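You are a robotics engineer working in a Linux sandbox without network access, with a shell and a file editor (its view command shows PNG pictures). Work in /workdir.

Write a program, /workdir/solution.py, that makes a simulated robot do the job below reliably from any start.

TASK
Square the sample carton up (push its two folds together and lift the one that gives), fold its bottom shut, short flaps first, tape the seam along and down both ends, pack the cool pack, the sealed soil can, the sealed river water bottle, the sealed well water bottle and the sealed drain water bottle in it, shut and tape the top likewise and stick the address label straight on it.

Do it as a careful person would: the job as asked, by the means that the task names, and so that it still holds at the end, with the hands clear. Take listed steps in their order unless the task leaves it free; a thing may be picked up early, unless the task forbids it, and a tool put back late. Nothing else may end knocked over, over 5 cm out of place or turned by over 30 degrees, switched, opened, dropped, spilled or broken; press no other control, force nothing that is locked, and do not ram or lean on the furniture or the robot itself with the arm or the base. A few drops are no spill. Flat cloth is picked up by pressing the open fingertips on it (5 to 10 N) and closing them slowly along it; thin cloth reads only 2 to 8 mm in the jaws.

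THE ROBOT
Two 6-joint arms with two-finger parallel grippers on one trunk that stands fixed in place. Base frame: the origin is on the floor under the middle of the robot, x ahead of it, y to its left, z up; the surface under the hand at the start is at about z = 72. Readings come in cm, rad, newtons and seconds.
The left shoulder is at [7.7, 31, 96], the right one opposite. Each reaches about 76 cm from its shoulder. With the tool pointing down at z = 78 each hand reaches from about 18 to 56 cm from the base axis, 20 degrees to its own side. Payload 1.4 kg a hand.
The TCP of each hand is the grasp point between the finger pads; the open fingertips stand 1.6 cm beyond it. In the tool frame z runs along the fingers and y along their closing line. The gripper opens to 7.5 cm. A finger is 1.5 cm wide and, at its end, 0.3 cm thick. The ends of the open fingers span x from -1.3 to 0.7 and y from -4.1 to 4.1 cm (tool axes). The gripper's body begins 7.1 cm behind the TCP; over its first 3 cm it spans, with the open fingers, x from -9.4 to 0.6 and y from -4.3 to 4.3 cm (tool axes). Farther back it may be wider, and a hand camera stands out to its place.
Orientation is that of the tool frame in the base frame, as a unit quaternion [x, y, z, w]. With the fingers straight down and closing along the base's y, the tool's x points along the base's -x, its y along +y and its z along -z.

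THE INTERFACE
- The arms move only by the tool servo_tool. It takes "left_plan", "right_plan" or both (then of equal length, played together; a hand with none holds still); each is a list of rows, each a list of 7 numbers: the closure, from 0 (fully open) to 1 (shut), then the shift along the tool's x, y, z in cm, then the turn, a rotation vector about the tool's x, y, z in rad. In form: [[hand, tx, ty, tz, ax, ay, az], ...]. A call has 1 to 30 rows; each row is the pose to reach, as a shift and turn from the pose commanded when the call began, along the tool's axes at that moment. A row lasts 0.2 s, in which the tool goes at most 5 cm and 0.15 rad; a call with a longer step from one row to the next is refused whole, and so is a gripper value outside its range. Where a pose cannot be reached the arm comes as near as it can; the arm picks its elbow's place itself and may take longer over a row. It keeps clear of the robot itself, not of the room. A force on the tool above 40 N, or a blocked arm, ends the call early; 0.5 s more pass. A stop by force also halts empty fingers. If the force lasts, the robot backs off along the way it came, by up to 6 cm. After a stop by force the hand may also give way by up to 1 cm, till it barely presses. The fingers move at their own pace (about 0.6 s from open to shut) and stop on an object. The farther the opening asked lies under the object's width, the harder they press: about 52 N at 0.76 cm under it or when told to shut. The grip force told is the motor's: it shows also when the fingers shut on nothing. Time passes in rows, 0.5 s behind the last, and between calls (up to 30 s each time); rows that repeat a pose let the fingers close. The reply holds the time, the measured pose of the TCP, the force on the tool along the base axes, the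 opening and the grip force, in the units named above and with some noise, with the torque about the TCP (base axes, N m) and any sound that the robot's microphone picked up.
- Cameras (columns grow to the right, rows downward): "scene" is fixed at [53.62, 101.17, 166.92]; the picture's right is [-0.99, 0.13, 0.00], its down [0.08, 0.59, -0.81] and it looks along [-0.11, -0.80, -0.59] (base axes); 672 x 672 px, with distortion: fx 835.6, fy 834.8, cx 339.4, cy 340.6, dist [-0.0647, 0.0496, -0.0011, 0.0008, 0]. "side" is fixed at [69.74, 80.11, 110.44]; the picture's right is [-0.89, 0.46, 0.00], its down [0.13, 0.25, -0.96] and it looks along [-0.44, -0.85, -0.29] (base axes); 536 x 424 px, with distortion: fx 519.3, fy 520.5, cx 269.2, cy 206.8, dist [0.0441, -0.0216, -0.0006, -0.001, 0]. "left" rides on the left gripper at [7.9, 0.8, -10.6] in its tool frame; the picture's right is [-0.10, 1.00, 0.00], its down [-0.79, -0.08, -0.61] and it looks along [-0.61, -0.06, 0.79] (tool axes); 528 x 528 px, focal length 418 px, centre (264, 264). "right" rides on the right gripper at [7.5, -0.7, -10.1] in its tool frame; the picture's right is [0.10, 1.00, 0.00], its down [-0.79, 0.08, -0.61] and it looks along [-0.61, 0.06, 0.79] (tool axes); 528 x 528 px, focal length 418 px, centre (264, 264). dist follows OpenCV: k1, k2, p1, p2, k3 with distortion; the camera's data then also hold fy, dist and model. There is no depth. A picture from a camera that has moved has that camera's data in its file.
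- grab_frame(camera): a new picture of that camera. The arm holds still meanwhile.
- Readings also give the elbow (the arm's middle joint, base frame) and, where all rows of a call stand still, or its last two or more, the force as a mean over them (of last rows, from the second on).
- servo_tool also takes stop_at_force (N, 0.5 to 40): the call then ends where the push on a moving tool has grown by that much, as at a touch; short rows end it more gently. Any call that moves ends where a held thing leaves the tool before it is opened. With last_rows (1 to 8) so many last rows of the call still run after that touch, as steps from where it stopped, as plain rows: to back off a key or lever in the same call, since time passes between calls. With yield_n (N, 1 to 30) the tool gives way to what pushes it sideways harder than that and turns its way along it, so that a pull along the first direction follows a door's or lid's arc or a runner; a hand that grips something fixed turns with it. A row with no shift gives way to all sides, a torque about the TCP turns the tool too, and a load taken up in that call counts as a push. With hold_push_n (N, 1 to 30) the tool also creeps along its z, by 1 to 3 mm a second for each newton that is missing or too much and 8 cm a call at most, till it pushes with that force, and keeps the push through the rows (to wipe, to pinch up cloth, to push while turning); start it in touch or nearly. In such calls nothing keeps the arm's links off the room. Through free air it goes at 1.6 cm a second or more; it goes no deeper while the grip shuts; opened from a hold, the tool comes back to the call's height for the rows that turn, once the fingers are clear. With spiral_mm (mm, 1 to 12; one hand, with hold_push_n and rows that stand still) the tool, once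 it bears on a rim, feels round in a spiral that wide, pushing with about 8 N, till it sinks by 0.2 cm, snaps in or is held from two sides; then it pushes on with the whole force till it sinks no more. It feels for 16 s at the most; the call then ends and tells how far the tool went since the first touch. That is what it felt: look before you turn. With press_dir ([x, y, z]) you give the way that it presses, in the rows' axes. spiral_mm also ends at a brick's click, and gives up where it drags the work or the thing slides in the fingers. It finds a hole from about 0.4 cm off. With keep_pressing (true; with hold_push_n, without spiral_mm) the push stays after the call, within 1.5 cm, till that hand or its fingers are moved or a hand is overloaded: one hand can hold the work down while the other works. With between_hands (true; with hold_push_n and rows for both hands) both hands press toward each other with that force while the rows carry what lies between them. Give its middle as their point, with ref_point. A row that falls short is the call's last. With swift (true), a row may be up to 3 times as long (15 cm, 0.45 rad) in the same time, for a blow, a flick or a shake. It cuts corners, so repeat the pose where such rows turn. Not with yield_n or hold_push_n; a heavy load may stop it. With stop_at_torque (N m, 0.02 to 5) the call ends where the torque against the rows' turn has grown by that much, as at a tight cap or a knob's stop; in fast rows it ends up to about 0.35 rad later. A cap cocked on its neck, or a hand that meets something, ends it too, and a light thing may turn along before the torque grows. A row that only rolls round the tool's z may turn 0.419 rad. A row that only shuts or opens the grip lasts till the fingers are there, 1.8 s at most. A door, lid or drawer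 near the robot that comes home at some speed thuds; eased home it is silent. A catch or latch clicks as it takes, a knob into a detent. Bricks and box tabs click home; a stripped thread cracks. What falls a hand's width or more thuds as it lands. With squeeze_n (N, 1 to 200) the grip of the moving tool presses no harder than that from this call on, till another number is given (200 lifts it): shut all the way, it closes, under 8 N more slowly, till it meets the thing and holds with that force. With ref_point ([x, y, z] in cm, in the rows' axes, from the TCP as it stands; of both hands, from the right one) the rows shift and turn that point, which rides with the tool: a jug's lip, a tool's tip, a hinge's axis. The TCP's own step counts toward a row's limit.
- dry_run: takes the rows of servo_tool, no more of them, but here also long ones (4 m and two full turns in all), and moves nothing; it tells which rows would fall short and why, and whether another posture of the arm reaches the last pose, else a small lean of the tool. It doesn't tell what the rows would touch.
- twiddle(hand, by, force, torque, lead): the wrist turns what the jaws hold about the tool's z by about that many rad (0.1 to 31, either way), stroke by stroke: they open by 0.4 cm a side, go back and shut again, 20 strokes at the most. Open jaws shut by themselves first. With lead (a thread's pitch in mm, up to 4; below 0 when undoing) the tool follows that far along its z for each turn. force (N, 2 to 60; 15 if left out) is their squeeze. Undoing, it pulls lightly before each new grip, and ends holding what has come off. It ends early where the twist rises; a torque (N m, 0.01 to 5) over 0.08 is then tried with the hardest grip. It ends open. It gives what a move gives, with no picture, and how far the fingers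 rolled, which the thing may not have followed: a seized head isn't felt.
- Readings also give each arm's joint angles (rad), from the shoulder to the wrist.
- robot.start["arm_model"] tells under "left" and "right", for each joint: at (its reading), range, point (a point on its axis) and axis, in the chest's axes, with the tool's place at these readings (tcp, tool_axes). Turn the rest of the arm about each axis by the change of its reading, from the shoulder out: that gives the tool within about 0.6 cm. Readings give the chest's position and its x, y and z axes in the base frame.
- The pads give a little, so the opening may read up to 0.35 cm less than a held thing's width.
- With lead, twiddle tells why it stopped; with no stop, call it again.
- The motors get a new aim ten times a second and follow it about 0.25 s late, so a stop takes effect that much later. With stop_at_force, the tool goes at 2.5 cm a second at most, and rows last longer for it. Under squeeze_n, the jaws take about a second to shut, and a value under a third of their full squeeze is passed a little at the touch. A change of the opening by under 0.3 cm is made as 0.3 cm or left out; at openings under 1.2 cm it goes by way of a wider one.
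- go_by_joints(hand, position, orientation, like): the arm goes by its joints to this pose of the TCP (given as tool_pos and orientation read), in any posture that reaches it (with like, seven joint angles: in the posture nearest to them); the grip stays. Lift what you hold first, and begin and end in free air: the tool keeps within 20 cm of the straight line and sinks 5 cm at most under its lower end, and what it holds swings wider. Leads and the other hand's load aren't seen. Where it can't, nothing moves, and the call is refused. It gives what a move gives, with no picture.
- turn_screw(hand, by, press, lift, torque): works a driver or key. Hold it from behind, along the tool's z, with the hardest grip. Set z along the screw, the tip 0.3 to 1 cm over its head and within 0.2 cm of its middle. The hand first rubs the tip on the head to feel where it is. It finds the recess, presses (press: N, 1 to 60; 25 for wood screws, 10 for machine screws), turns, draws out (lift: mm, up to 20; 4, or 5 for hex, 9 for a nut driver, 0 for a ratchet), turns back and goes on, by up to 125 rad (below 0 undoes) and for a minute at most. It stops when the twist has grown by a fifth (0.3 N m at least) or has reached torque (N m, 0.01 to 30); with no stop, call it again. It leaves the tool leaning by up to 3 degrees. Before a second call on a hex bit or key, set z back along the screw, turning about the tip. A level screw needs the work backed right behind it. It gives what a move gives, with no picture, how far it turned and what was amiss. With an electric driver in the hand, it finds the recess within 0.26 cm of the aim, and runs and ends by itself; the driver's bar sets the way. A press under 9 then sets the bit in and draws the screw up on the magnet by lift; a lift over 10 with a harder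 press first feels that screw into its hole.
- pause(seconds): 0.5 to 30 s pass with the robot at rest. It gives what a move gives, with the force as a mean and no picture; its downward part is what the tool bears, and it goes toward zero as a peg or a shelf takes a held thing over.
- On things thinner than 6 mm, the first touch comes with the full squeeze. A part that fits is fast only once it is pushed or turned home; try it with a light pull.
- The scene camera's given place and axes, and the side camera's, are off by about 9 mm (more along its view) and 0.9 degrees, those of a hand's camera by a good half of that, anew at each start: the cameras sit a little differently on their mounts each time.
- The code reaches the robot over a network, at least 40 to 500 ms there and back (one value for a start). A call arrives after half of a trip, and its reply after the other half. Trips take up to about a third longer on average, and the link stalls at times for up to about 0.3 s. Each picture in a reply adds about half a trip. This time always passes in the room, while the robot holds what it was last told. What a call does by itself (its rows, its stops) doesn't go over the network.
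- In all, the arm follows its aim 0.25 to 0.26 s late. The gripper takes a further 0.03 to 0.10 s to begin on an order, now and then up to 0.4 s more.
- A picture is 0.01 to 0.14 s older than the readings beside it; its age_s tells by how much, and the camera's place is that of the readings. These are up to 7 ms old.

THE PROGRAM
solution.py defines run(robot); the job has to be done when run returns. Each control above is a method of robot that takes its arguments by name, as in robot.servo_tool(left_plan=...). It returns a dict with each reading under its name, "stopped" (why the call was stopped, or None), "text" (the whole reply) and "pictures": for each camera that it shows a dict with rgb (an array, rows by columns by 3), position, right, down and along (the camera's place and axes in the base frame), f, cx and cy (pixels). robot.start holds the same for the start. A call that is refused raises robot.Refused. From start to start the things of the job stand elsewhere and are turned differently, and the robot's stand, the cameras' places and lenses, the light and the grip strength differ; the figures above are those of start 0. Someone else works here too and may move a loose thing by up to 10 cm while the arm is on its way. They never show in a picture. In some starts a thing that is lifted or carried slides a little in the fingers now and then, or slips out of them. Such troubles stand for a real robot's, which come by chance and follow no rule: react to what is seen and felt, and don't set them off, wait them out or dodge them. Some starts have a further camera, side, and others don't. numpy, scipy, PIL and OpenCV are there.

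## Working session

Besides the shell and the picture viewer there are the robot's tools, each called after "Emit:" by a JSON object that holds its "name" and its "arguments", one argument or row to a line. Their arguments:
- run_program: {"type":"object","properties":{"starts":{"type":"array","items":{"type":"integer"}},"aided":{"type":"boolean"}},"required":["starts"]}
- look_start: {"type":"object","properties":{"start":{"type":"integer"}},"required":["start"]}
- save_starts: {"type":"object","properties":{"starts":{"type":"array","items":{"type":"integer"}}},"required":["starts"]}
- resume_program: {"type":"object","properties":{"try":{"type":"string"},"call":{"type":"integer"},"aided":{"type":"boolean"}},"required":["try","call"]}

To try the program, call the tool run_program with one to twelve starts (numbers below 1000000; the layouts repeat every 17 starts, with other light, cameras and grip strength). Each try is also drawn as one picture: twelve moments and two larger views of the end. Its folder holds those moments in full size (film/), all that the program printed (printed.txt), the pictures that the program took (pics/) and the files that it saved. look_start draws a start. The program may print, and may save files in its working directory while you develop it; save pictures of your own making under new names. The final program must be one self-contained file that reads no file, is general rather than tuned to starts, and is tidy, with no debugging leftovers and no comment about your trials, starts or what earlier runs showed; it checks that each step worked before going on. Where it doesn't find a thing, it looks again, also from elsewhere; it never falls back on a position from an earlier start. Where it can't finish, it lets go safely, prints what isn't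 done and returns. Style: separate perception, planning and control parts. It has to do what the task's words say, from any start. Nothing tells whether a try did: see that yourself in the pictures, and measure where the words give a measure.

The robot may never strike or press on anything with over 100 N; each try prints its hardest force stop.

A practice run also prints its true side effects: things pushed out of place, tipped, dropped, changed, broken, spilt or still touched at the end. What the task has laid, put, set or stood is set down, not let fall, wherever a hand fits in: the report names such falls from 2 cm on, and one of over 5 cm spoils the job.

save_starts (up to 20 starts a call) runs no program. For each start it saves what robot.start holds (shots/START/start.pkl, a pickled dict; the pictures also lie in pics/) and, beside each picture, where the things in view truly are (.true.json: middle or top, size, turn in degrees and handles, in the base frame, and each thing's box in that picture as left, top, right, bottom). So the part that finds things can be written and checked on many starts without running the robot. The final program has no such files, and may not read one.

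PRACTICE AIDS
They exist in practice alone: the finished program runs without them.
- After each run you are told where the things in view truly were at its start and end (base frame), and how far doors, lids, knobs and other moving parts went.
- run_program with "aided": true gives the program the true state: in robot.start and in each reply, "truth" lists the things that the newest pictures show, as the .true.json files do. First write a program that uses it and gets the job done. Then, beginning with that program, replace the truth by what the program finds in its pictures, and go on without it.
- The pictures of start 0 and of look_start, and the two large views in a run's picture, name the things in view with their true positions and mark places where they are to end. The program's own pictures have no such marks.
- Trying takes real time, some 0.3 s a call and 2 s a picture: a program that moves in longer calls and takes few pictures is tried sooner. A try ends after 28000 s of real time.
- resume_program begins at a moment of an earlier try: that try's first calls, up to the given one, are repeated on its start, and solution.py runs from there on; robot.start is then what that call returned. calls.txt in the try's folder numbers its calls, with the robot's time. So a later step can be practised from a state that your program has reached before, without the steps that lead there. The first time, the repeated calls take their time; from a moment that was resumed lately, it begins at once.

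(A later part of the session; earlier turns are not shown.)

View /workdir/tmp/m0.png

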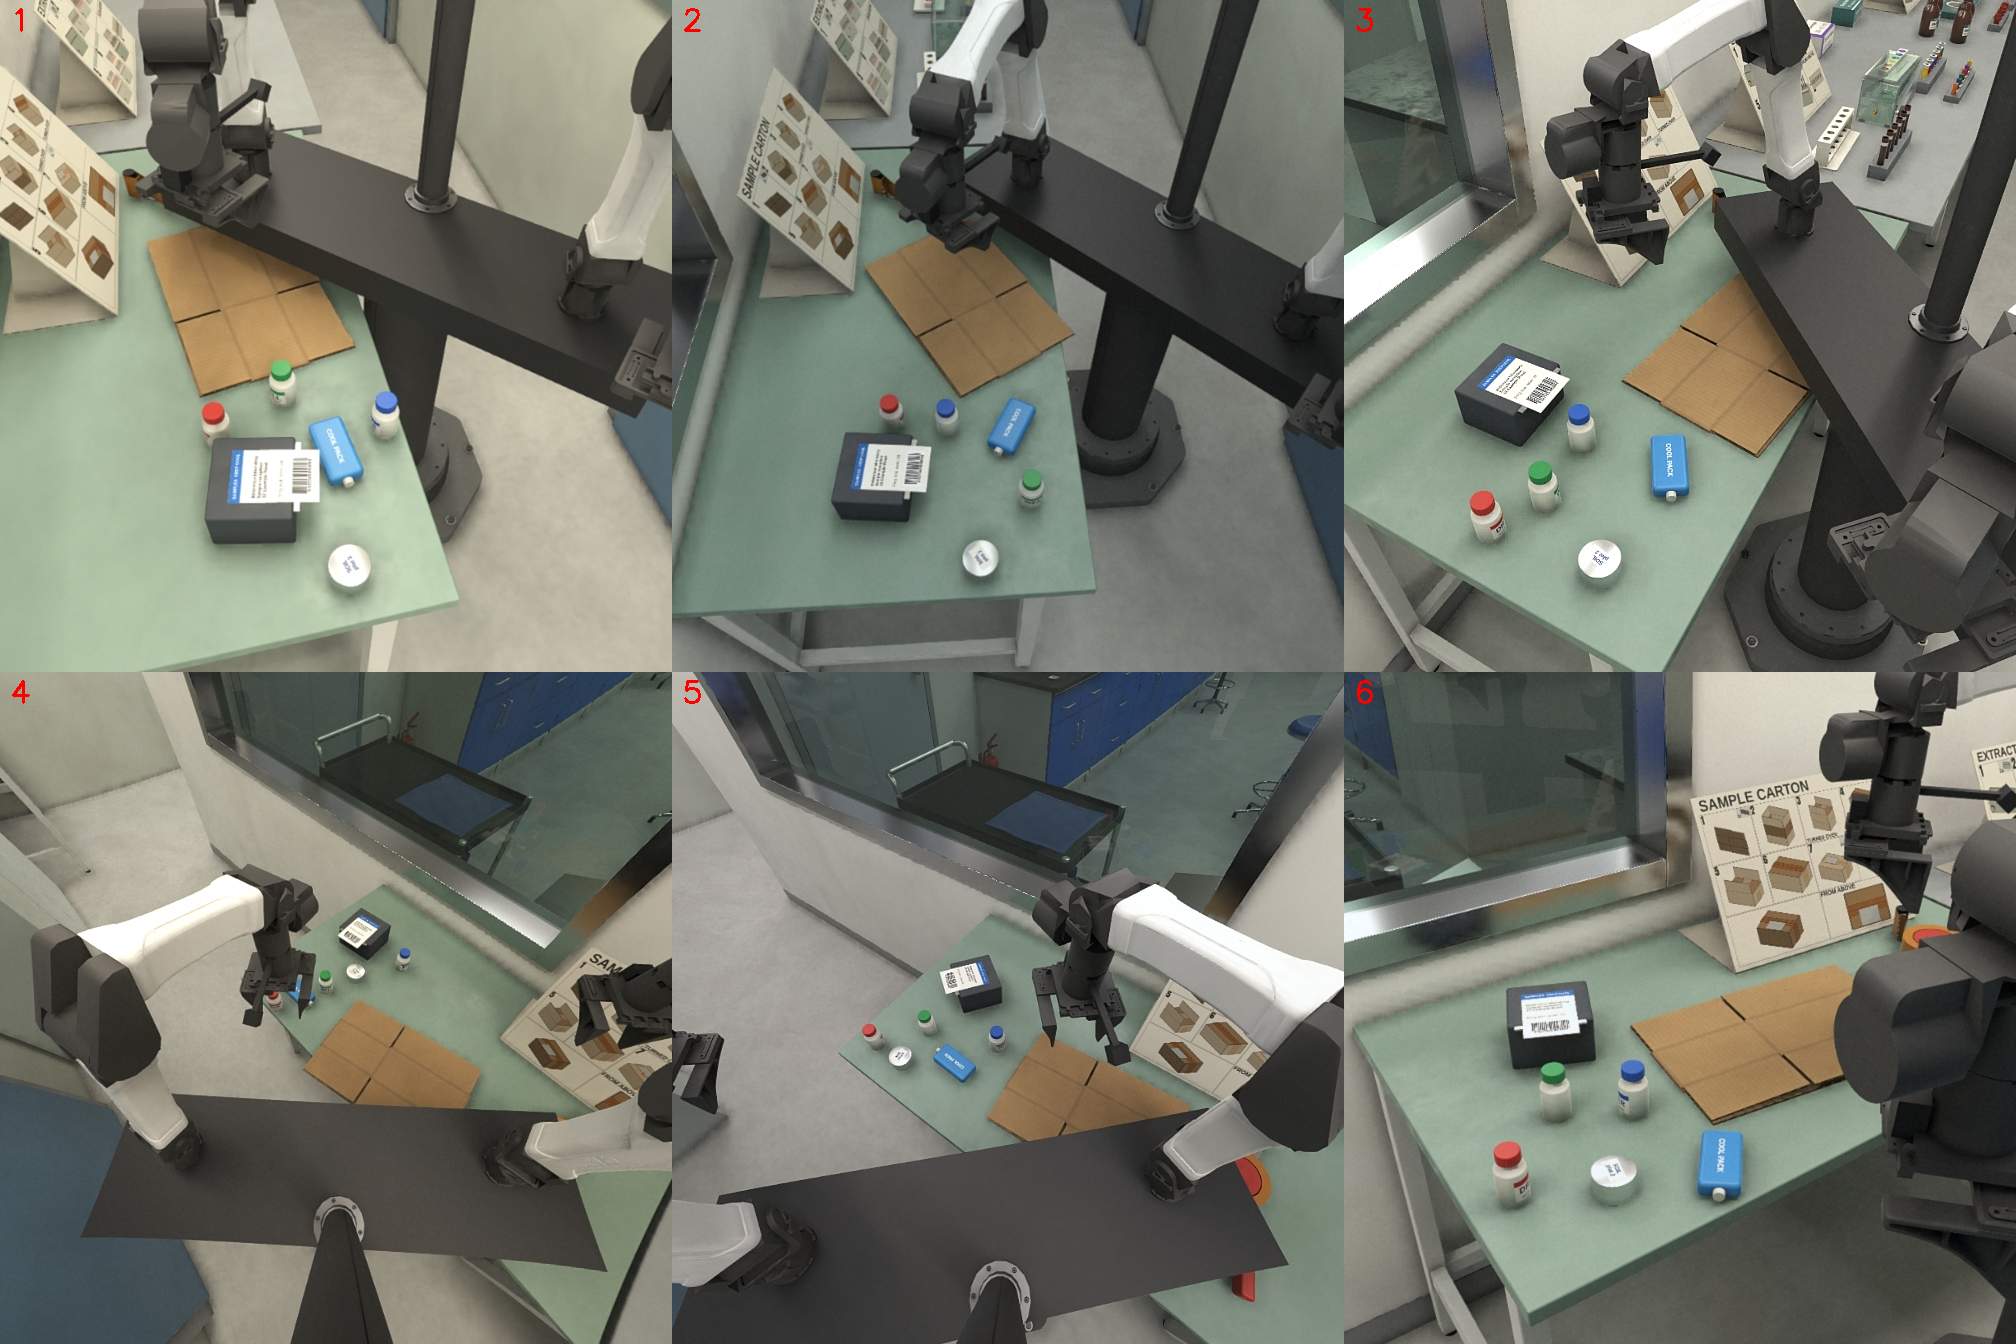

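View /workdir/tmp/m1.png

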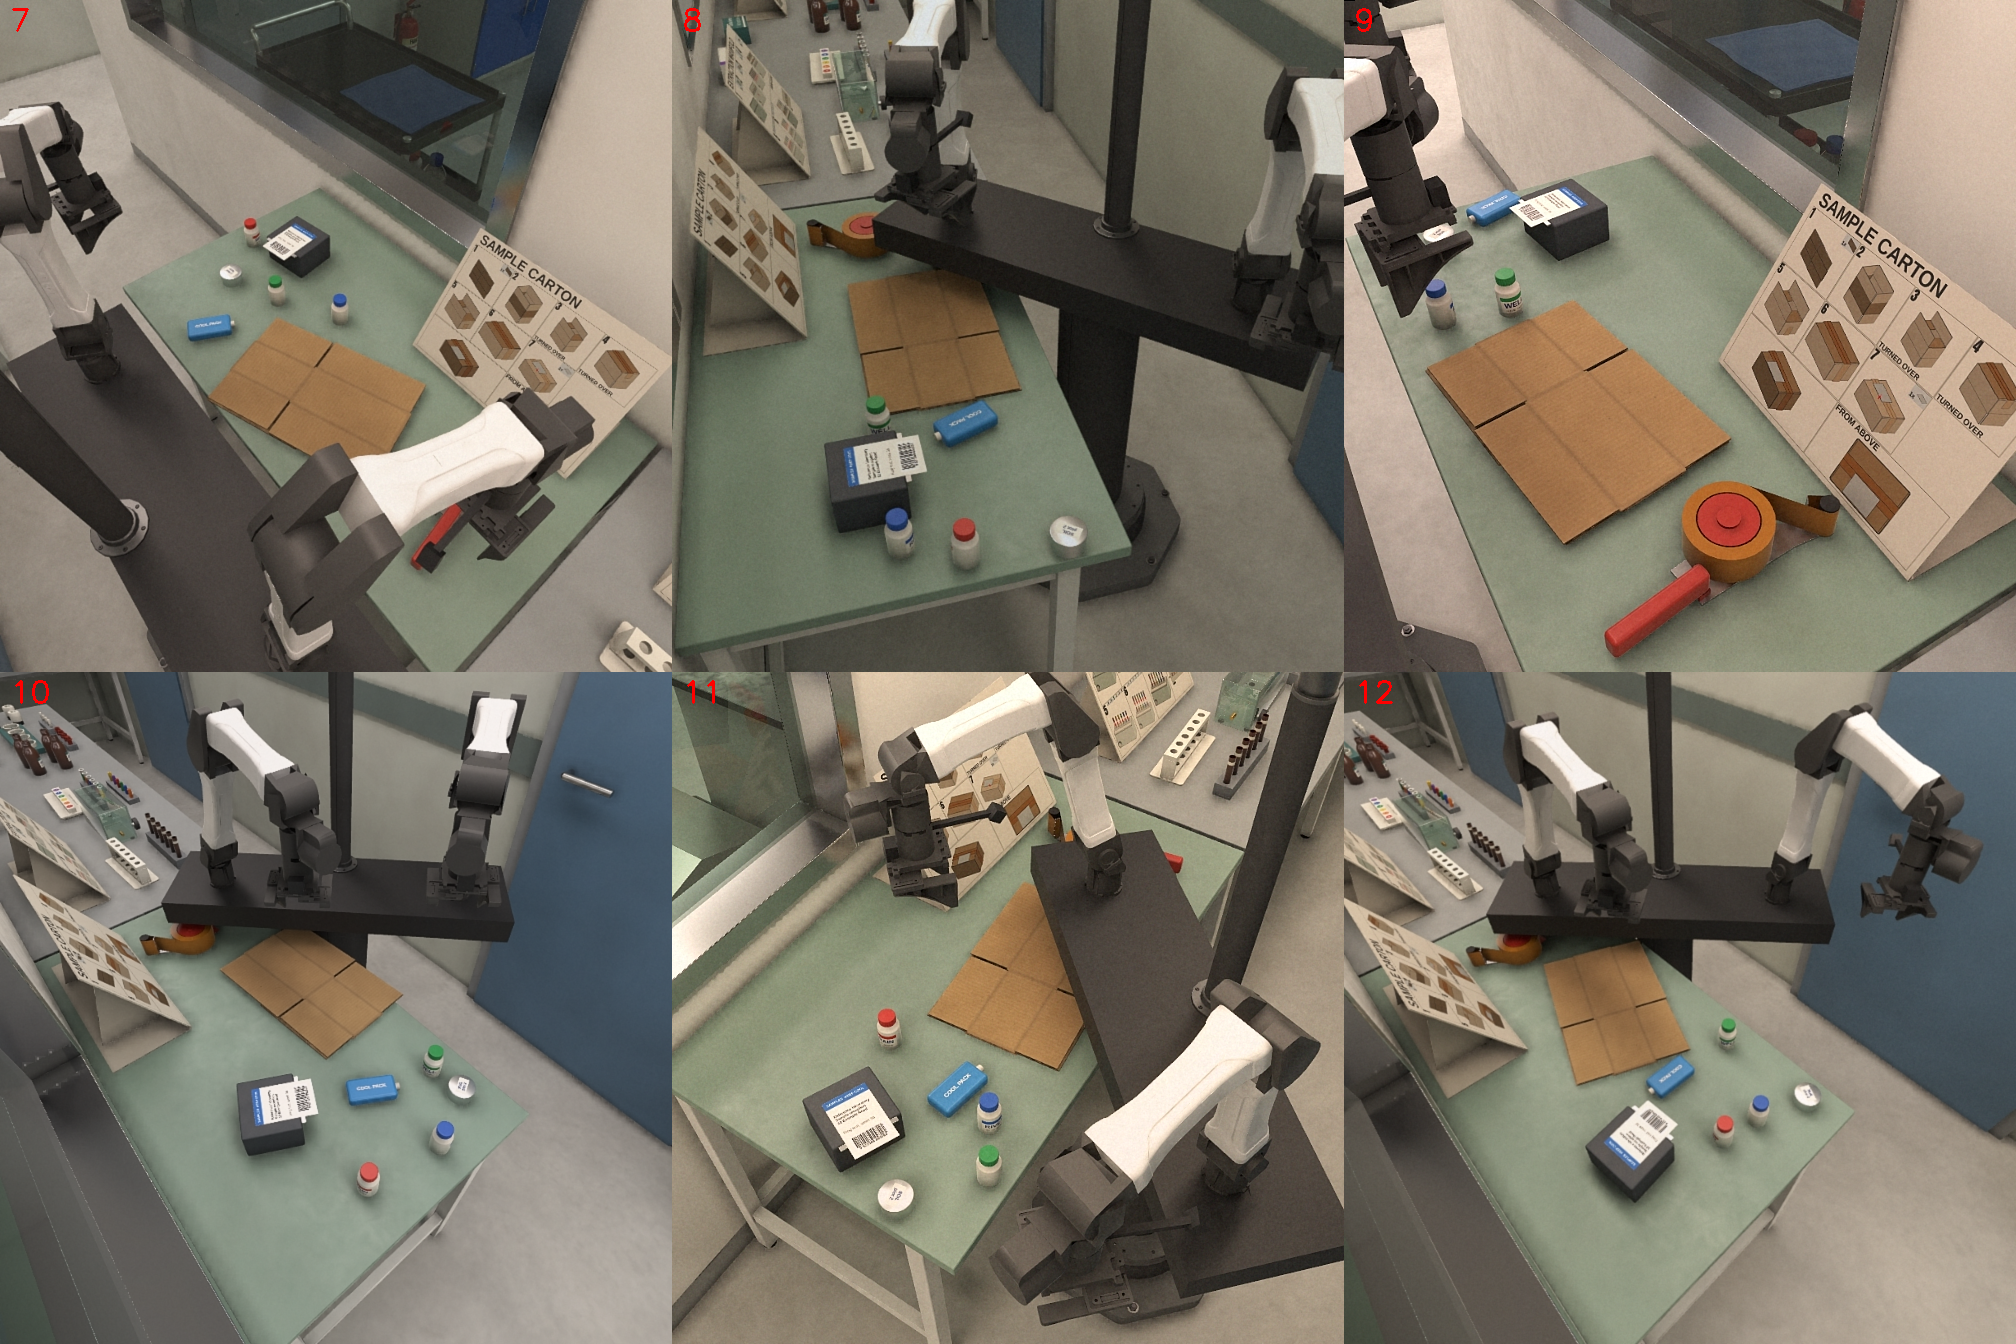

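View /workdir/tmp/m2.png

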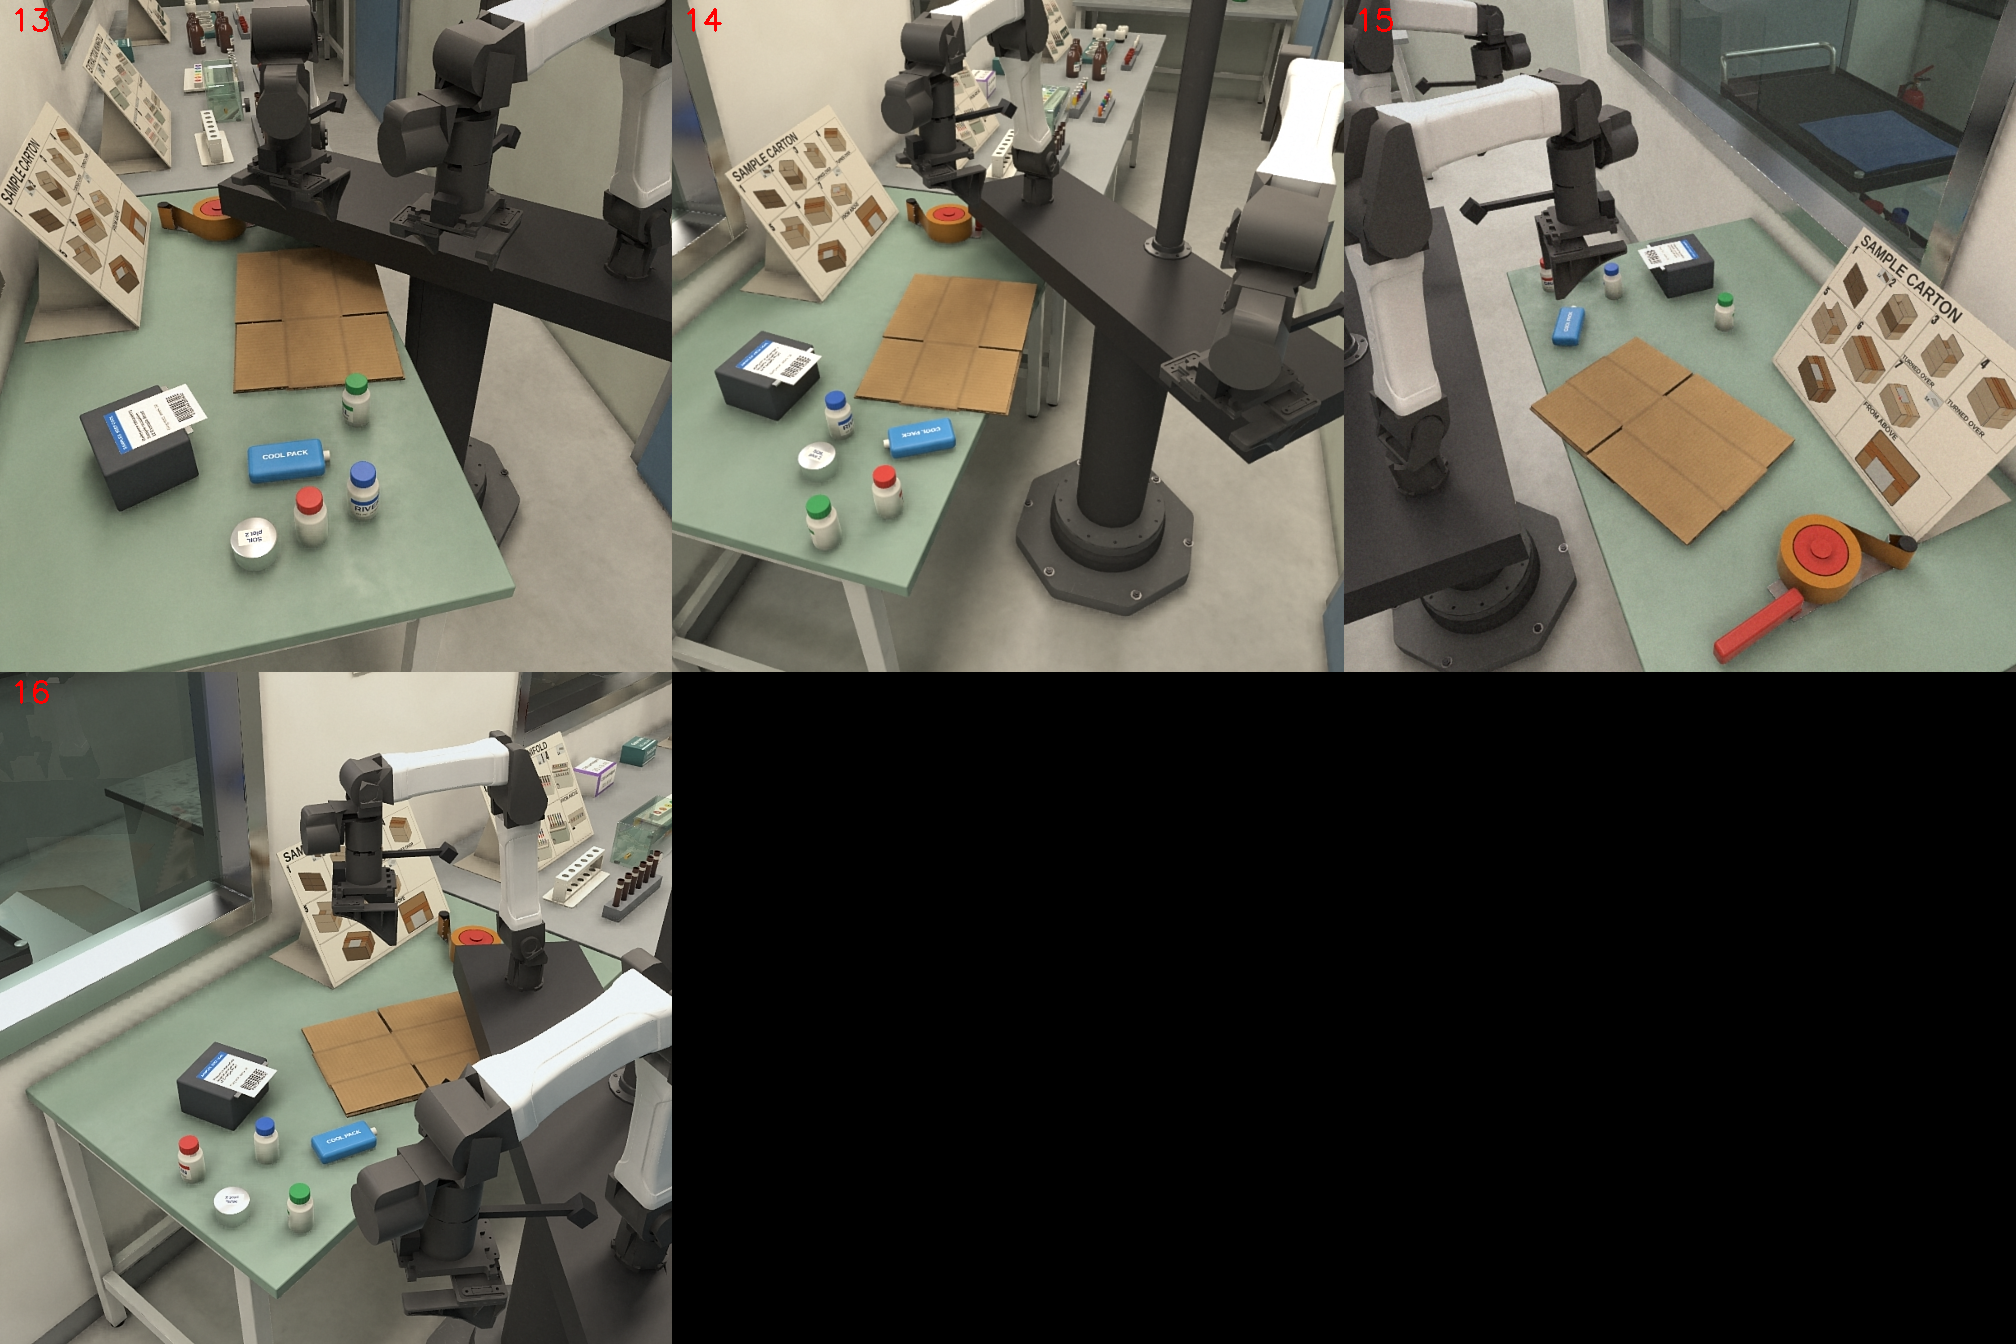

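```bash
cd /workdir; python3 - <<'E'
import cv2, numpy as np, json
im=cv2.imread('shots/9/pics/000_scene.png')
src=np.float32([[478,183],[672,300],[566,578],[375,360]])
# leaflet corners approx
a=cv2.resize(im[170:590,365:672],None,fx=3,fy=3,interpolation=cv2.INTER_CUBIC)
b=cv2.resize(im[460:672,240:520],None,fx=3.5,fy=3.5,interpolation=cv2.INTER_CUBIC)
H=max(a.shape[0],b.shape[0])
o=np.zeros((H,a.shape[1]+b.shape[1],3),np.uint8); o[:a.shape[0],:a.shape[1]]=a; o[:b.shape[0],a.shape[1]:]=b
cv2.imwrite('tmp/z.png',o)
for i in [4,7,9,15,6]:
  for c in ['scene','side','left','right']:
    for x in json.load(open(f'shots/{i}/pics/000_{c}.true.json'))['things']:
        if 'gun' in x['name'] or 'tape' in x['name'] or 'leaf' in x['name'] or 'feeder' in x['name']: print(i,c,x)
E
```

```text
4 scene {'name': 'carton leaflet', 'centre': [31.1, -64.2, 85.3], 'size': [42.0, 19.3, 26.5], 'yaw': -134.0, 'tilt': 0, 'foot_top_z': [72.0, 98.5], 'box': [498, 273, 685, 442]}
4 scene {'name': 'red tape gun', 'centre': [8.2, -47.2, 74.9], 'size': [30.7, 12.5, 5.8], 'yaw': -35.0, 'tilt': 0, 'foot_top_z': [72.0, 77.8], 'handles': [[-0.5, -43.3, 74.9]], 'box': [557, 445, 570, 450]}
4 side {'name': 'carton leaflet', 'centre': [31.1, -64.2, 85.3], 'size': [42.0, 19.3, 26.5], 'yaw': -134.0, 'tilt': 0, 'foot_top_z': [72.0, 98.5], 'box': [109, 75, 229, 202]}
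4 side {'name': 'red tape gun', 'centre': [8.2, -47.2, 74.9], 'size': [30.7, 12.5, 5.8], 'yaw': -35.0, 'tilt': 0, 'foot_top_z': [72.0, 77.8], 'handles': [[-0.5, -43.3, 74.9]], 'box': [222, 153, 285, 184]}
4 left {'name': 'carton leaflet', 'centre': [31.1, -64.2, 85.3], 'size': [42.0, 19.3, 26.5], 'yaw': -134.0, 'tilt': 0, 'foot_top_z': [72.0, 98.5]}
4 left {'name': 'red tape gun', 'centre': [8.2, -47.2, 74.9], 'size': [30.7, 12.5, 5.8], 'yaw': -35.0, 'tilt': 0, 'foot_top_z': [72.0, 77.8], 'handles': [[-0.5, -43.3, 74.9]]}
4 right {'name': 'carton leaflet', 'centre': [31.1, -64.2, 85.3], 'size': [42.0, 19.3, 26.5], 'yaw': -134.0, 'tilt': 0, 'foot_top_z': [72.0, 98.5], 'box': [0, 0, 290, 415]}
4 right {'name': 'red tape gun', 'centre': [8.2, -47.2, 74.9], 'size': [30.7, 12.5, 5.8], 'yaw': -35.0, 'tilt': 0, 'foot_top_z': [72.0, 77.8], 'handles': [[-0.5, -43.3, 74.9]]}
7 scene {'name': 'red tape gun', 'centre': [44.2, -27.6, 74.9], 'size': [30.7, 12.5, 5.8], 'yaw': 10.0, 'tilt': 0, 'foot_top_z': [72.0, 77.8], 'handles': [[35.3, -30.9, 74.9]], 'box': [410, 503, 464, 570]}
7 side {'name': 'red tape gun', 'centre': [44.2, -27.6, 74.9], 'size': [30.7, 12.5, 5.8], 'yaw': 10.0, 'tilt': 0, 'foot_top_z': [72.0, 77.8], 'handles': [[35.3, -30.9, 74.9]], 'box': [420, 143, 490, 194]}
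7 left {'name': 'red tape gun', 'centre': [44.2, -27.6, 74.9], 'size': [30.7, 12.5, 5.8], 'yaw': 10.0, 'tilt': 0, 'foot_top_z': [72.0, 77.8], 'handles': [[35.3, -30.9, 74.9]]}
7 right {'name': 'red tape gun', 'centre': [44.2, -27.6, 74.9], 'size': [30.7, 12.5, 5.8], 'yaw': 10.0, 'tilt': 0, 'foot_top_z': [72.0, 77.8], 'handles': [[35.3, -30.9, 74.9]], 'box': [268, 32, 399, 355]}
```

View /workdir/tmp/z.png

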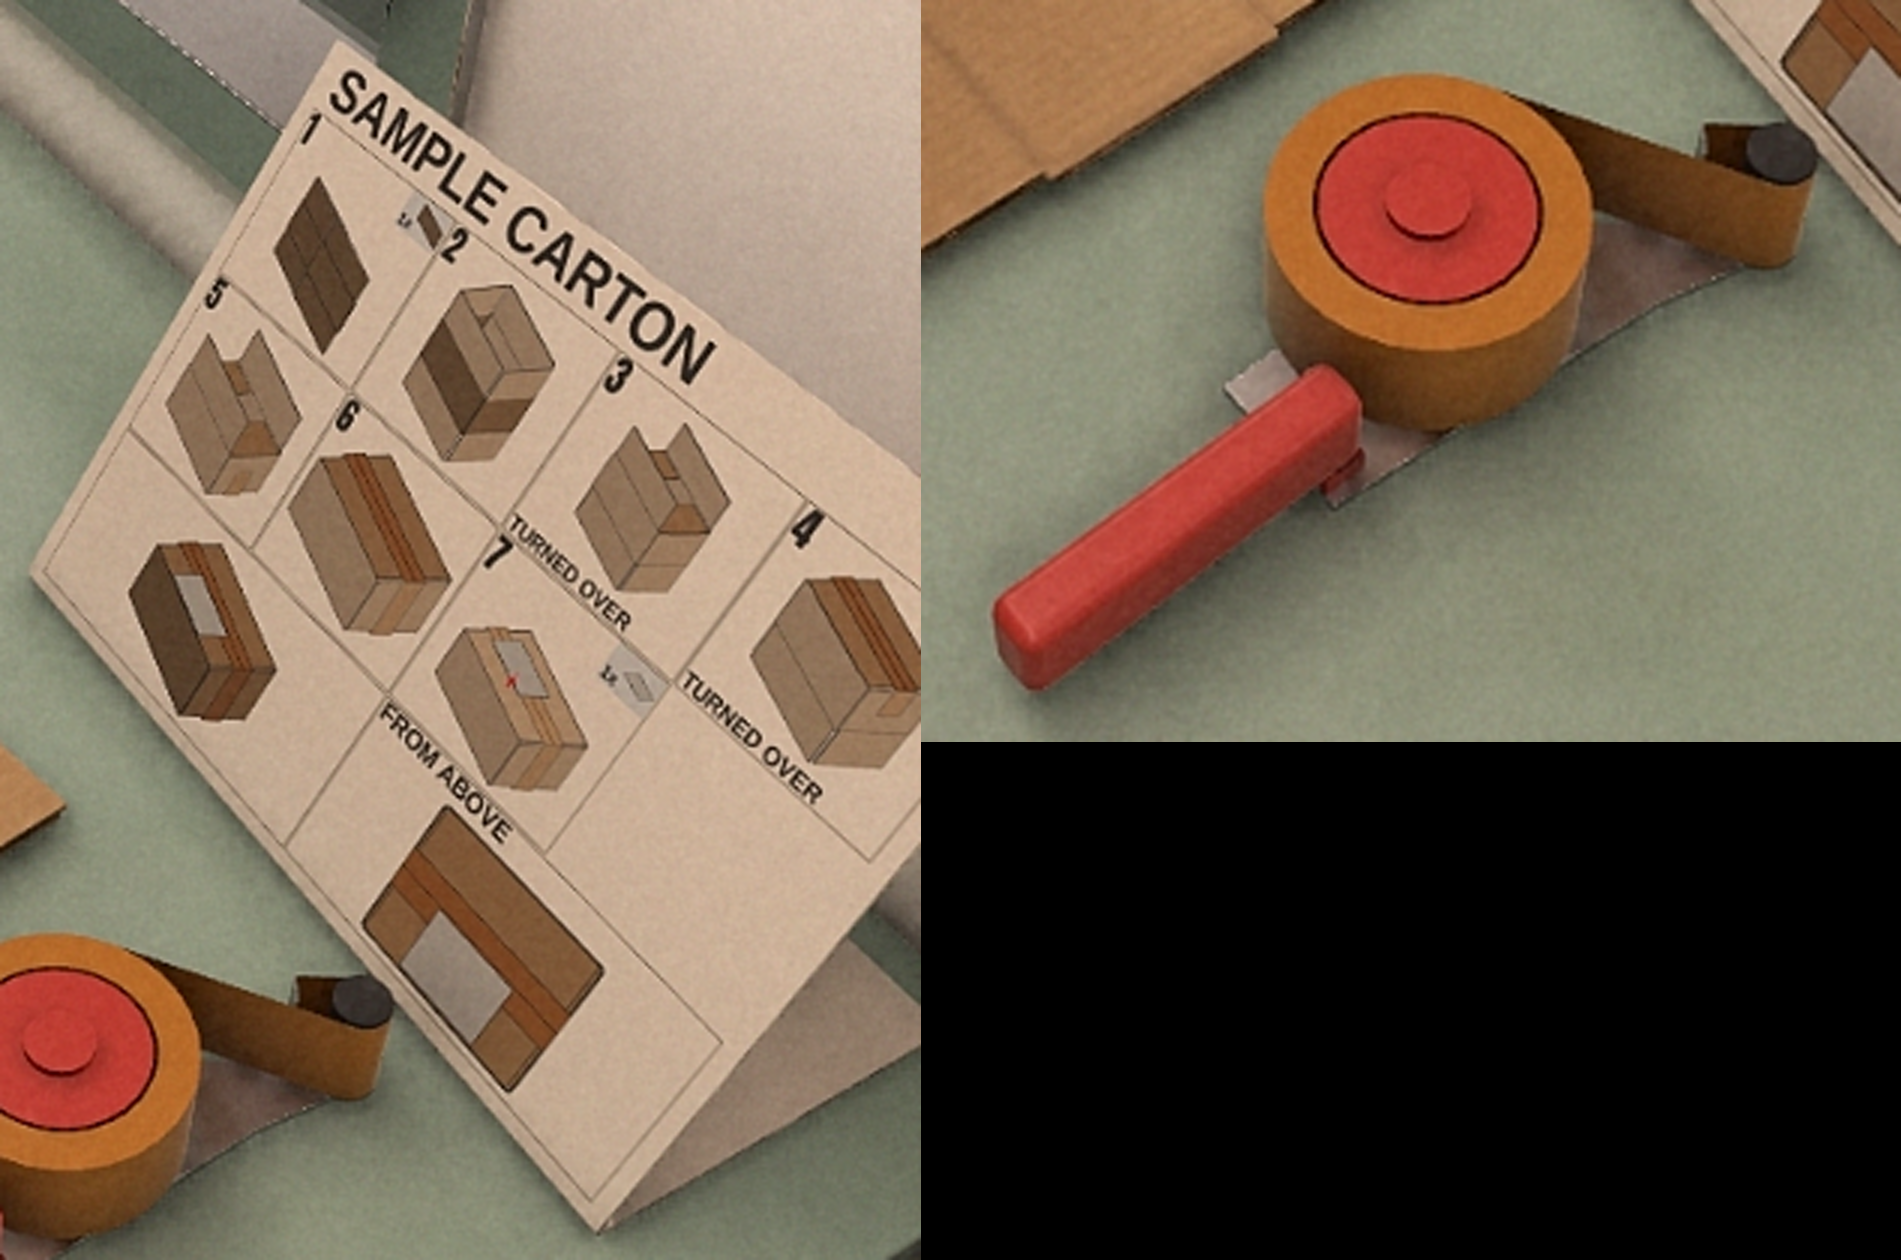

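```bash
cd /workdir; cat > solution.py <<'E'
import time, os, sys, numpy as np
def run(robot):
    print(os.getcwd(), os.listdir('.'), sys.version)
    print([k for k in dir(robot) if not k.startswith('_')])
    t=time.time()
    r=robot.servo_tool(right_plan=[[0,0,0,-i*0.5,0,0,0] for i in range(1,11)])
    print(time.time()-t, r.keys(), list(r['pictures'].keys())); print(r['text']); print(r.get('truth'))
    t=time.time()
    r=robot.grab_frame(camera='right')
    print(time.time()-t, r.keys()); print(r['text'])
    t=time.time()
    r=robot.dry_run(right_plan=[[0,20,0,15,0,0,0],[0,30,0,15,0,0,0]])
    print(time.time()-t, r.keys()); print(r['text'])
    t=time.time()
    r=robot.pause(seconds=10)
    print(time.time()-t, r.keys()); print(r['text'])
    t=time.time()
    r=robot.servo_tool(right_plan=[[0,0,0,0,0,0,0] for i in range(30)])
    print(time.time()-t, r.keys()); print(r['text'])
E
```

```text
(no output)
```

Emit:
{"name": "run_program", "arguments": {
  "starts": [9],
  "aided": true
}}

```text
start 9: the program ran to its end; ended at 19 s after 5 calls; force stops 0; side effects: none; picture: runs/002_start9/film.png
truly, at the start (base frame, cm): sample carton middle [44.1, 6.8, 72.2], turned -81.0 degrees; cool pack middle [52.5, 51.9, 73.2], turned -161.0 degrees; sample carton inside top [39.7, 6.1, 80.3], turned -81.0 degrees; sealed soil can middle [40.6, 45.8, 73.6], turned -148.0 degrees; sealed river water bottle middle [35.0, 25.3, 75.8], turned 110.0 degrees; sealed well water bottle middle [45.4, 22.9, 75.8], turned 15.0 degrees; sealed drain water bottle middle [31.4, 45.3, 75.8], turned -11.0 degrees; address label middle [58.7, 37.9, 79.5], turned -81.0 degrees; sample carton left bottom flap middle [34.9, 8.8, 72.8], turned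 to 0.0 degrees (shut 90.0, open 0.0); sample carton front bottom flap middle [35.1, 5.3, 72.2], turned to 0.0 degrees (shut 90.0, open 0.0); sample carton left wall middle [43.5, 10.2, 72.8], turned to 2.0 degrees (shut 90.0, open 0.0); sample carton back bottom flap middle [37.7, -10.5, 73.1], turned to 0.0 degrees (shut 90.0, open 0.0); sample carton right bottom flap middle [38.6, -13.9, 72.5], turned to -0.0 degrees (shut 90.0, open 0.0); sample carton back wall middle [46.7, -9.0, 73.1], turned to 178.0 degrees (shut 90.0, open 0.0); sample carton left top flap middle [52.2, 11.6, 72.8], turned to 0.0 degrees (shut 90.0, open 0.0); sample carton right wall middle [47.2, -12.5, 72.5], turned to 2.0 degrees (shut 90.0, open 0.0)
truly, at the end (base frame, cm): sample carton middle [44.1, 6.8, 72.2], turned -81.0 degrees; cool pack middle [52.5, 51.9, 73.2], turned -161.0 degrees; sample carton inside top [39.7, 6.1, 80.3], turned -81.0 degrees; sealed soil can middle [40.6, 45.8, 73.6], turned -148.0 degrees; sealed river water bottle middle [35.0, 25.3, 75.8], turned 110.0 degrees; sealed well water bottle middle [45.4, 22.9, 75.8], turned 15.0 degrees; sealed drain water bottle middle [31.4, 45.3, 75.8], turned -11.0 degrees; address label middle [58.7, 37.9, 79.5], turned -81.0 degrees; sample carton left bottom flap middle [34.9, 8.8, 72.8], turned to 0.0 degrees (shut 90.0, open 0.0); sample carton front bottom flap middle [35.1, 5.3, 72.2], turned to 0.0 degrees (shut 90.0, open 0.0); sample carton left wall middle [43.5, 10.2, 72.8], turned to 2.0 degrees (shut 90.0, open 0.0); sample carton back bottom flap middle [37.7, -10.5, 73.1], turned to 0.0 degrees (shut 90.0, open 0.0); sample carton right bottom flap middle [38.6, -13.9, 72.5], turned to -0.0 degrees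 (shut 90.0, open 0.0); sample carton back wall middle [46.7, -9.0, 73.1], turned to 178.0 degrees (shut 90.0, open 0.0); sample carton left top flap middle [52.2, 11.6, 72.8], turned to 0.0 degrees (shut 90.0, open 0.0); sample carton front top flap middle [53.1, 8.2, 72.2], turned to 0.0 degrees (shut 90.0, open 0.0)
truly, parts that move: sample carton left bottom flap turns from 90 (shut) to 0 (open) degrees: 0 at the start, 0 to 0 on the way, 0 at the end; sample carton front bottom flap turns from 90 (shut) to 0 (open) degrees: 0 at the start, 0 to 0 on the way, 0 at the end; sample carton left wall turns from 90 (shut) to 0 (open) degrees: 2 at the start, 2 to 2 on the way, 2 at the end; sample carton back bottom flap turns from 90 (shut) to 0 (open) degrees: 0 at the start, 0 to 0 on the way, 0 at the end; sample carton right bottom flap turns from 90 (shut) to 0 (open) degrees: -0 at the start, -0 to -0 on the way, -0 at the end; sample carton back wall turns from 90 (shut) to 0 (open) degrees: 178 at the start, 178 to 178 on the way, 178 at the end; sample carton left top flap turns from 90 (shut) to 0 (open) degrees: 0 at the start, 0 to 0 on the way, 0 at the end; sample carton right wall turns from 90 (shut) to 0 (open) degrees: 2 at the start, 2 to 2 on the way, 2 at the end
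topped', 'text', 't', 'left_tool_pos', 'left_orientation', 'left_force', 'left_mean force', 'left_moment', 'left_finger_gap', 'left_grasp_force', 'left_joint angles', 'left_elbow', 'right_tool_pos', 'right_orientation', 'right_force', 'right_mean force', 'right_moment', 'right_finger_gap', 'right_grasp_force', 'right_joint angles', 'right_elbow', 'chest position', 'chest axes', 'truth', 'pictures'])
t: 12.2
left_tool_pos: [31.91, 40.25, 101.36]
left_orientation: [-0.002, 1.0, 0.005, 0.002]
left_force: [0.4, 0.4, 0.1]
left_mean force: [0.07, -0.17, 0.02]
left_moment: [0.0, -0.02, -0.02]
left_finger_gap: 7.5
left_grasp_force: 0.1
left_joint angles: [-0.323, 0.185, 0.0, 1.489, 1.461, 1.58, -0.318]
left_elbow: [12.51, 32.2, 122.01]
right_tool_pos: [27.07, 5.23, 98.17]
right_orientation: [-0.003, 1.0, 0.011, 0.011]
right_force: [-2.2, -2.9, -1.3]
right_mean force: [-2.06, -2.76, -1.74]
right_moment: [0.05, -0.05, 0.03]
right_finger_gap: 7.5
right_grasp_force: 0.1
right_joint angles: [0.946, 0.654, 0.0, 0.941, 1.513, 1.576, 0.941]
right_elbow: [16.6, -15.3, 116.89]
chest position: [0.02, -0.01, 96.01]
chest axes: [[1.0, 0.0, 0.0], [0.0, 1.0, 0.0], [0.0, 0.0, 1.0]]
2.910186767578125 dict_keys(['stopped', 'text', 't', 'left_tool_pos', 'left_orientation', 'left_force', 'left_mean force', 'left_moment', 'left_finger_gap', 'left_grasp_force', 'left_joint angles', 'left_elbow', 'right_tool_pos', 'right_orientation', 'right_force', 'right_mean force', 'right_moment', 'right_finger_gap', 'right_grasp_force', 'right_joint angles', 'right_elbow', "right joints allow a turn about the tool's z of", 'chest position', 'chest axes', 'truth', 'pictures'])
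t: 18.8
left_tool_pos: [31.91, 40.25, 101.36]
left_orientation: [-0.002, 1.0, 0.005, 0.002]
left_force: [-0.8, -0.4, -0.9]
left_mean force: [0.04, 0.02, 0.04]
left_moment: [0.02, -0.03, 0.01]
left_finger_gap: 7.5
left_grasp_force: 0.1
left_joint angles: [-0.323, 0.185, 0.0, 1.489, 1.461, 1.58, -0.318]
left_elbow: [12.51, 32.2, 122.01]
right_tool_pos: [27.11, 5.26, 98.19]
right_orientation: [-0.003, 1.0, 0.011, 0.011]
right_force: [-0.9, -2.1, -0.9]
right_mean force: [-1.74, -2.47, -1.49]
right_moment: [0.06, -0.05, 0.03]
right_finger_gap: 7.5
right_grasp_force: 0.0
right_joint angles: [0.946, 0.656, 0.0, 0.939, 1.513, 1.576, 0.941]
right_elbow: [16.6, -15.3, 116.89]
right joints allow a turn about the tool's z of: [1.047, 0.0]
chest position: [0.02, -0.01, 96.01]
chest axes: [[1.0, 0.0, 0.0], [0.0, 1.0, 0.0], [0.0, 0.0, 1.0]]
```

```bash
cd /workdir; ls; find . -newer solution.py -type f | head -40
```

```text
pics
runs
shots
solution.py
start0
tmp
./runs/002_start9/solution.py
./runs/002_start9/printed.txt
```

```bash
cd /workdir; ls -laR runs | head -60; cat runs/002_start9/calls.txt; grep -v '^left_\|^right_\|^chest' runs/002_start9/printed.txt | cut -c1-900 | head -40
```

```text
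runs:
total 12
drwxr-xr-x 3 agent agent 4096 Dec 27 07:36 .
drwxr-xr-x 7 agent agent 4096 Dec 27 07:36 ..
drwxr-xr-x 4 agent agent 4096 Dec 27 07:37 002_start9

runs/002_start9:
total 780
drwxr-xr-x 4 agent agent   4096 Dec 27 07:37 .
drwxr-xr-x 3 agent agent   4096 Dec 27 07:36 ..
-rw-r--r-- 1 agent agent     89 Jan  1  1970 calls.txt
drwxr-xr-x 2 agent agent   4096 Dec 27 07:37 film
-rw-r--r-- 1 agent agent 763117 Jan  1  1970 film.png
drwxr-xr-x 2 agent agent   4096 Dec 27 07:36 pics
-rw-r--r-- 1 agent agent   7174 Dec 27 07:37 printed.txt
-rw-r--r-- 1 agent agent    859 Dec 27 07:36 solution.py

runs/002_start9/film:
total 2408
drwxr-xr-x 2 agent agent   4096 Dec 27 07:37 .
drwxr-xr-x 4 agent agent   4096 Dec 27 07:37 ..
-rw-r--r-- 1 agent agent 201753 Jan  1  1970 00_0s.png
-rw-r--r-- 1 agent agent 201753 Jan  1  1970 01_0s.png
-rw-r--r-- 1 agent agent 201641 Jan  1  1970 02_12s.png
-rw-r--r-- 1 agent agent 201641 Jan  1  1970 03_12s.png
-rw-r--r-- 1 agent agent 201641 Jan  1  1970 04_12s.png
-rw-r--r-- 1 agent agent 201641 Jan  1  1970 05_12s.png
-rw-r--r-- 1 agent agent 201561 Jan  1  1970 06_19s.png
-rw-r--r-- 1 agent agent 201561 Jan  1  1970 07_19s.png
-rw-r--r-- 1 agent agent 201561 Jan  1  1970 08_19s.png
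-rw-r--r-- 1 agent agent 201561 Jan  1  1970 09_19s.png
-rw-r--r-- 1 agent agent 201854 Jan  1  1970 10_19s.png
-rw-r--r-- 1 agent agent 201854 Jan  1  1970 11_19s.png

runs/002_start9/pics:
total 2032
drwxr-xr-x 2 agent agent   4096 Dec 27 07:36 .
drwxr-xr-x 4 agent agent   4096 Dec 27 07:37 ..
-rw-r--r-- 1 agent agent    196 Jan  1  1970 000_left.json
-rw-r--r-- 1 agent agent 389784 Jan  1  1970 000_left.png
-rw-r--r-- 1 agent agent    194 Jan  1  1970 000_right.json
-rw-r--r-- 1 agent agent 304089 Jan  1  1970 000_right.png
-rw-r--r-- 1 agent agent    275 Jan  1  1970 000_scene.json
-rw-r--r-- 1 agent agent 753247 Jan  1  1970 000_scene.png
-rw-r--r-- 1 agent agent    275 Jan  1  1970 000_side.json
-rw-r--r-- 1 agent agent 292042 Jan  1  1970 000_side.png
-rw-r--r-- 1 agent agent    193 Jan  1  1970 002_right.json
-rw-r--r-- 1 agent agent 302351 Jan  1  1970 002_right.png
1 1.4 s servo_tool
2 1.5 s grab_frame
3 1.6 s dry_run
4 12.2 s pause
5 18.8 s servo_tool
/workdir/runs/002_start9 ['.link', 'solution.py', 'printed.txt', 'pics'] 3.13.15 (main, Aug  5 2026, 12:25:43) [GCC 15.3.0]
['Refused', 'start']
0.5998485088348389 dict_keys(['stopped', 'text', 't', 'left_tool_pos', 'left_orientation', 'left_force', 'left_moment', 'left_finger_gap', 'left_grasp_force', 'left_joint angles', 'left_elbow', 'right_tool_pos', 'right_orientation', 'right_force', 'right_moment', 'right_finger_gap', 'right_grasp_force', 'right_joint angles', 'right_elbow', 'right hand out of reach, approached as far as the arm can', "right joints allow a turn about the tool's z of", 'chest position', 'chest axes', 'truth', 'pictures']) []
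t: 1.4
right hand out of reach, approached as far as the arm can: row 4 (row 4: joint 4 at its end (1 is at the shoulder); short by 0.6 cm and 0.0 rad)
right joints allow a turn about the tool's z of: [1.047, 0.0]
[{'name': 'sample carton', 'centre': [44.1, 6.8, 72.2], 'size': [23.0, 10.1, 0.4], 'yaw': -81.0, 'tilt': 0, 'foot_top_z': [72.0, 72.3]}, {'name': 'cool pack', 'centre': [52.5, 51.9, 73.2], 'size': [10.8, 5.2, 2.4], 'yaw': -161.0, 'tilt': 0, 'foot_top_z': [72.0, 74.4]}, {'name': 'sample carton inside', 'top': [39.7, 6.1, 80.3], 'size': [21.8, 14.8], 'yaw': -81.0}, {'name': 'sealed soil can', 'centre': [40.6, 45.8, 73.6], 'size': [5.4, 5.4, 3.2], 'yaw': -148.0, 'tilt': 0, 'foot_top_z': [72.0, 75.2]}, {'name': 'sealed river water bottle', 'centre': [35.0, 25.3, 75.8], 'size': [3.9, 3.9, 7.6], 'yaw': 110.0, 'tilt': 0, 'foot_top_z': [72.0, 79.6]}, {'name': 'sealed well water bottle', 'centre': [45.4, 22.9, 75.8], 'size': [3.9, 3.9, 7.6], 'yaw': 15.0, 'tilt': 0, 'foot_top_z': [72.0, 79.6]}, {'name': 'sealed drain water bottle', 'centre': [31.4, 45.3, 75.8], 'size': [3.9, 3.9, 7.6], 'yaw': -11.
0.48198843002319336 dict_keys(['stopped', 'text', 'taken', 'truth', 'pictures'])
taken
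0.15515494346618652 dict_keys(['stopped', 'text', 'right hand would fall short', 'truth', 'pictures'])
right hand would fall short: row 1, 2 (row 1: the arm would meet the robot's body; short by 8.1 cm and 0.0 rad; no clear posture reaches the last pose from here)
3.884773015975952 dict_keys(['stopped', 'text', 't', 'left_tool_pos', 'left_orientation', 'left_force', 'left_mean force', 'left_moment', 'left_finger_gap', 'left_grasp_force', 'left_joint angles', 'left_elbow', 'right_tool_pos', 'right_orientation', 'right_force', 'right_mean force', 'right_moment', 'right_finger_gap', 'right_grasp_force', 'right_joint angles', 'right_elbow', 'chest position', 'chest axes', 'truth', 'pictures'])
t: 12.2
2.910186767578125 dict_keys(['stopped', 'text', 't', 'left_tool_pos', 'left_orientation', 'left_force', 'left_mean force', 'left_moment', 'left_finger_gap', 'left_grasp_force', 'left_joint angles', 'left_elbow', 'right_tool_pos', 'right_orientation', 'right_force', 'right_mean force', 'right_moment', 'right_finger_gap', 'right_grasp_force', 'right_joint angles', 'right_elbow', "right joints allow a turn about the tool's z of", 'chest position', 'chest axes', 'truth', 'pictures'])
t: 18.8
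right joints allow a turn about the tool's z of: [1.047, 0.0]
```

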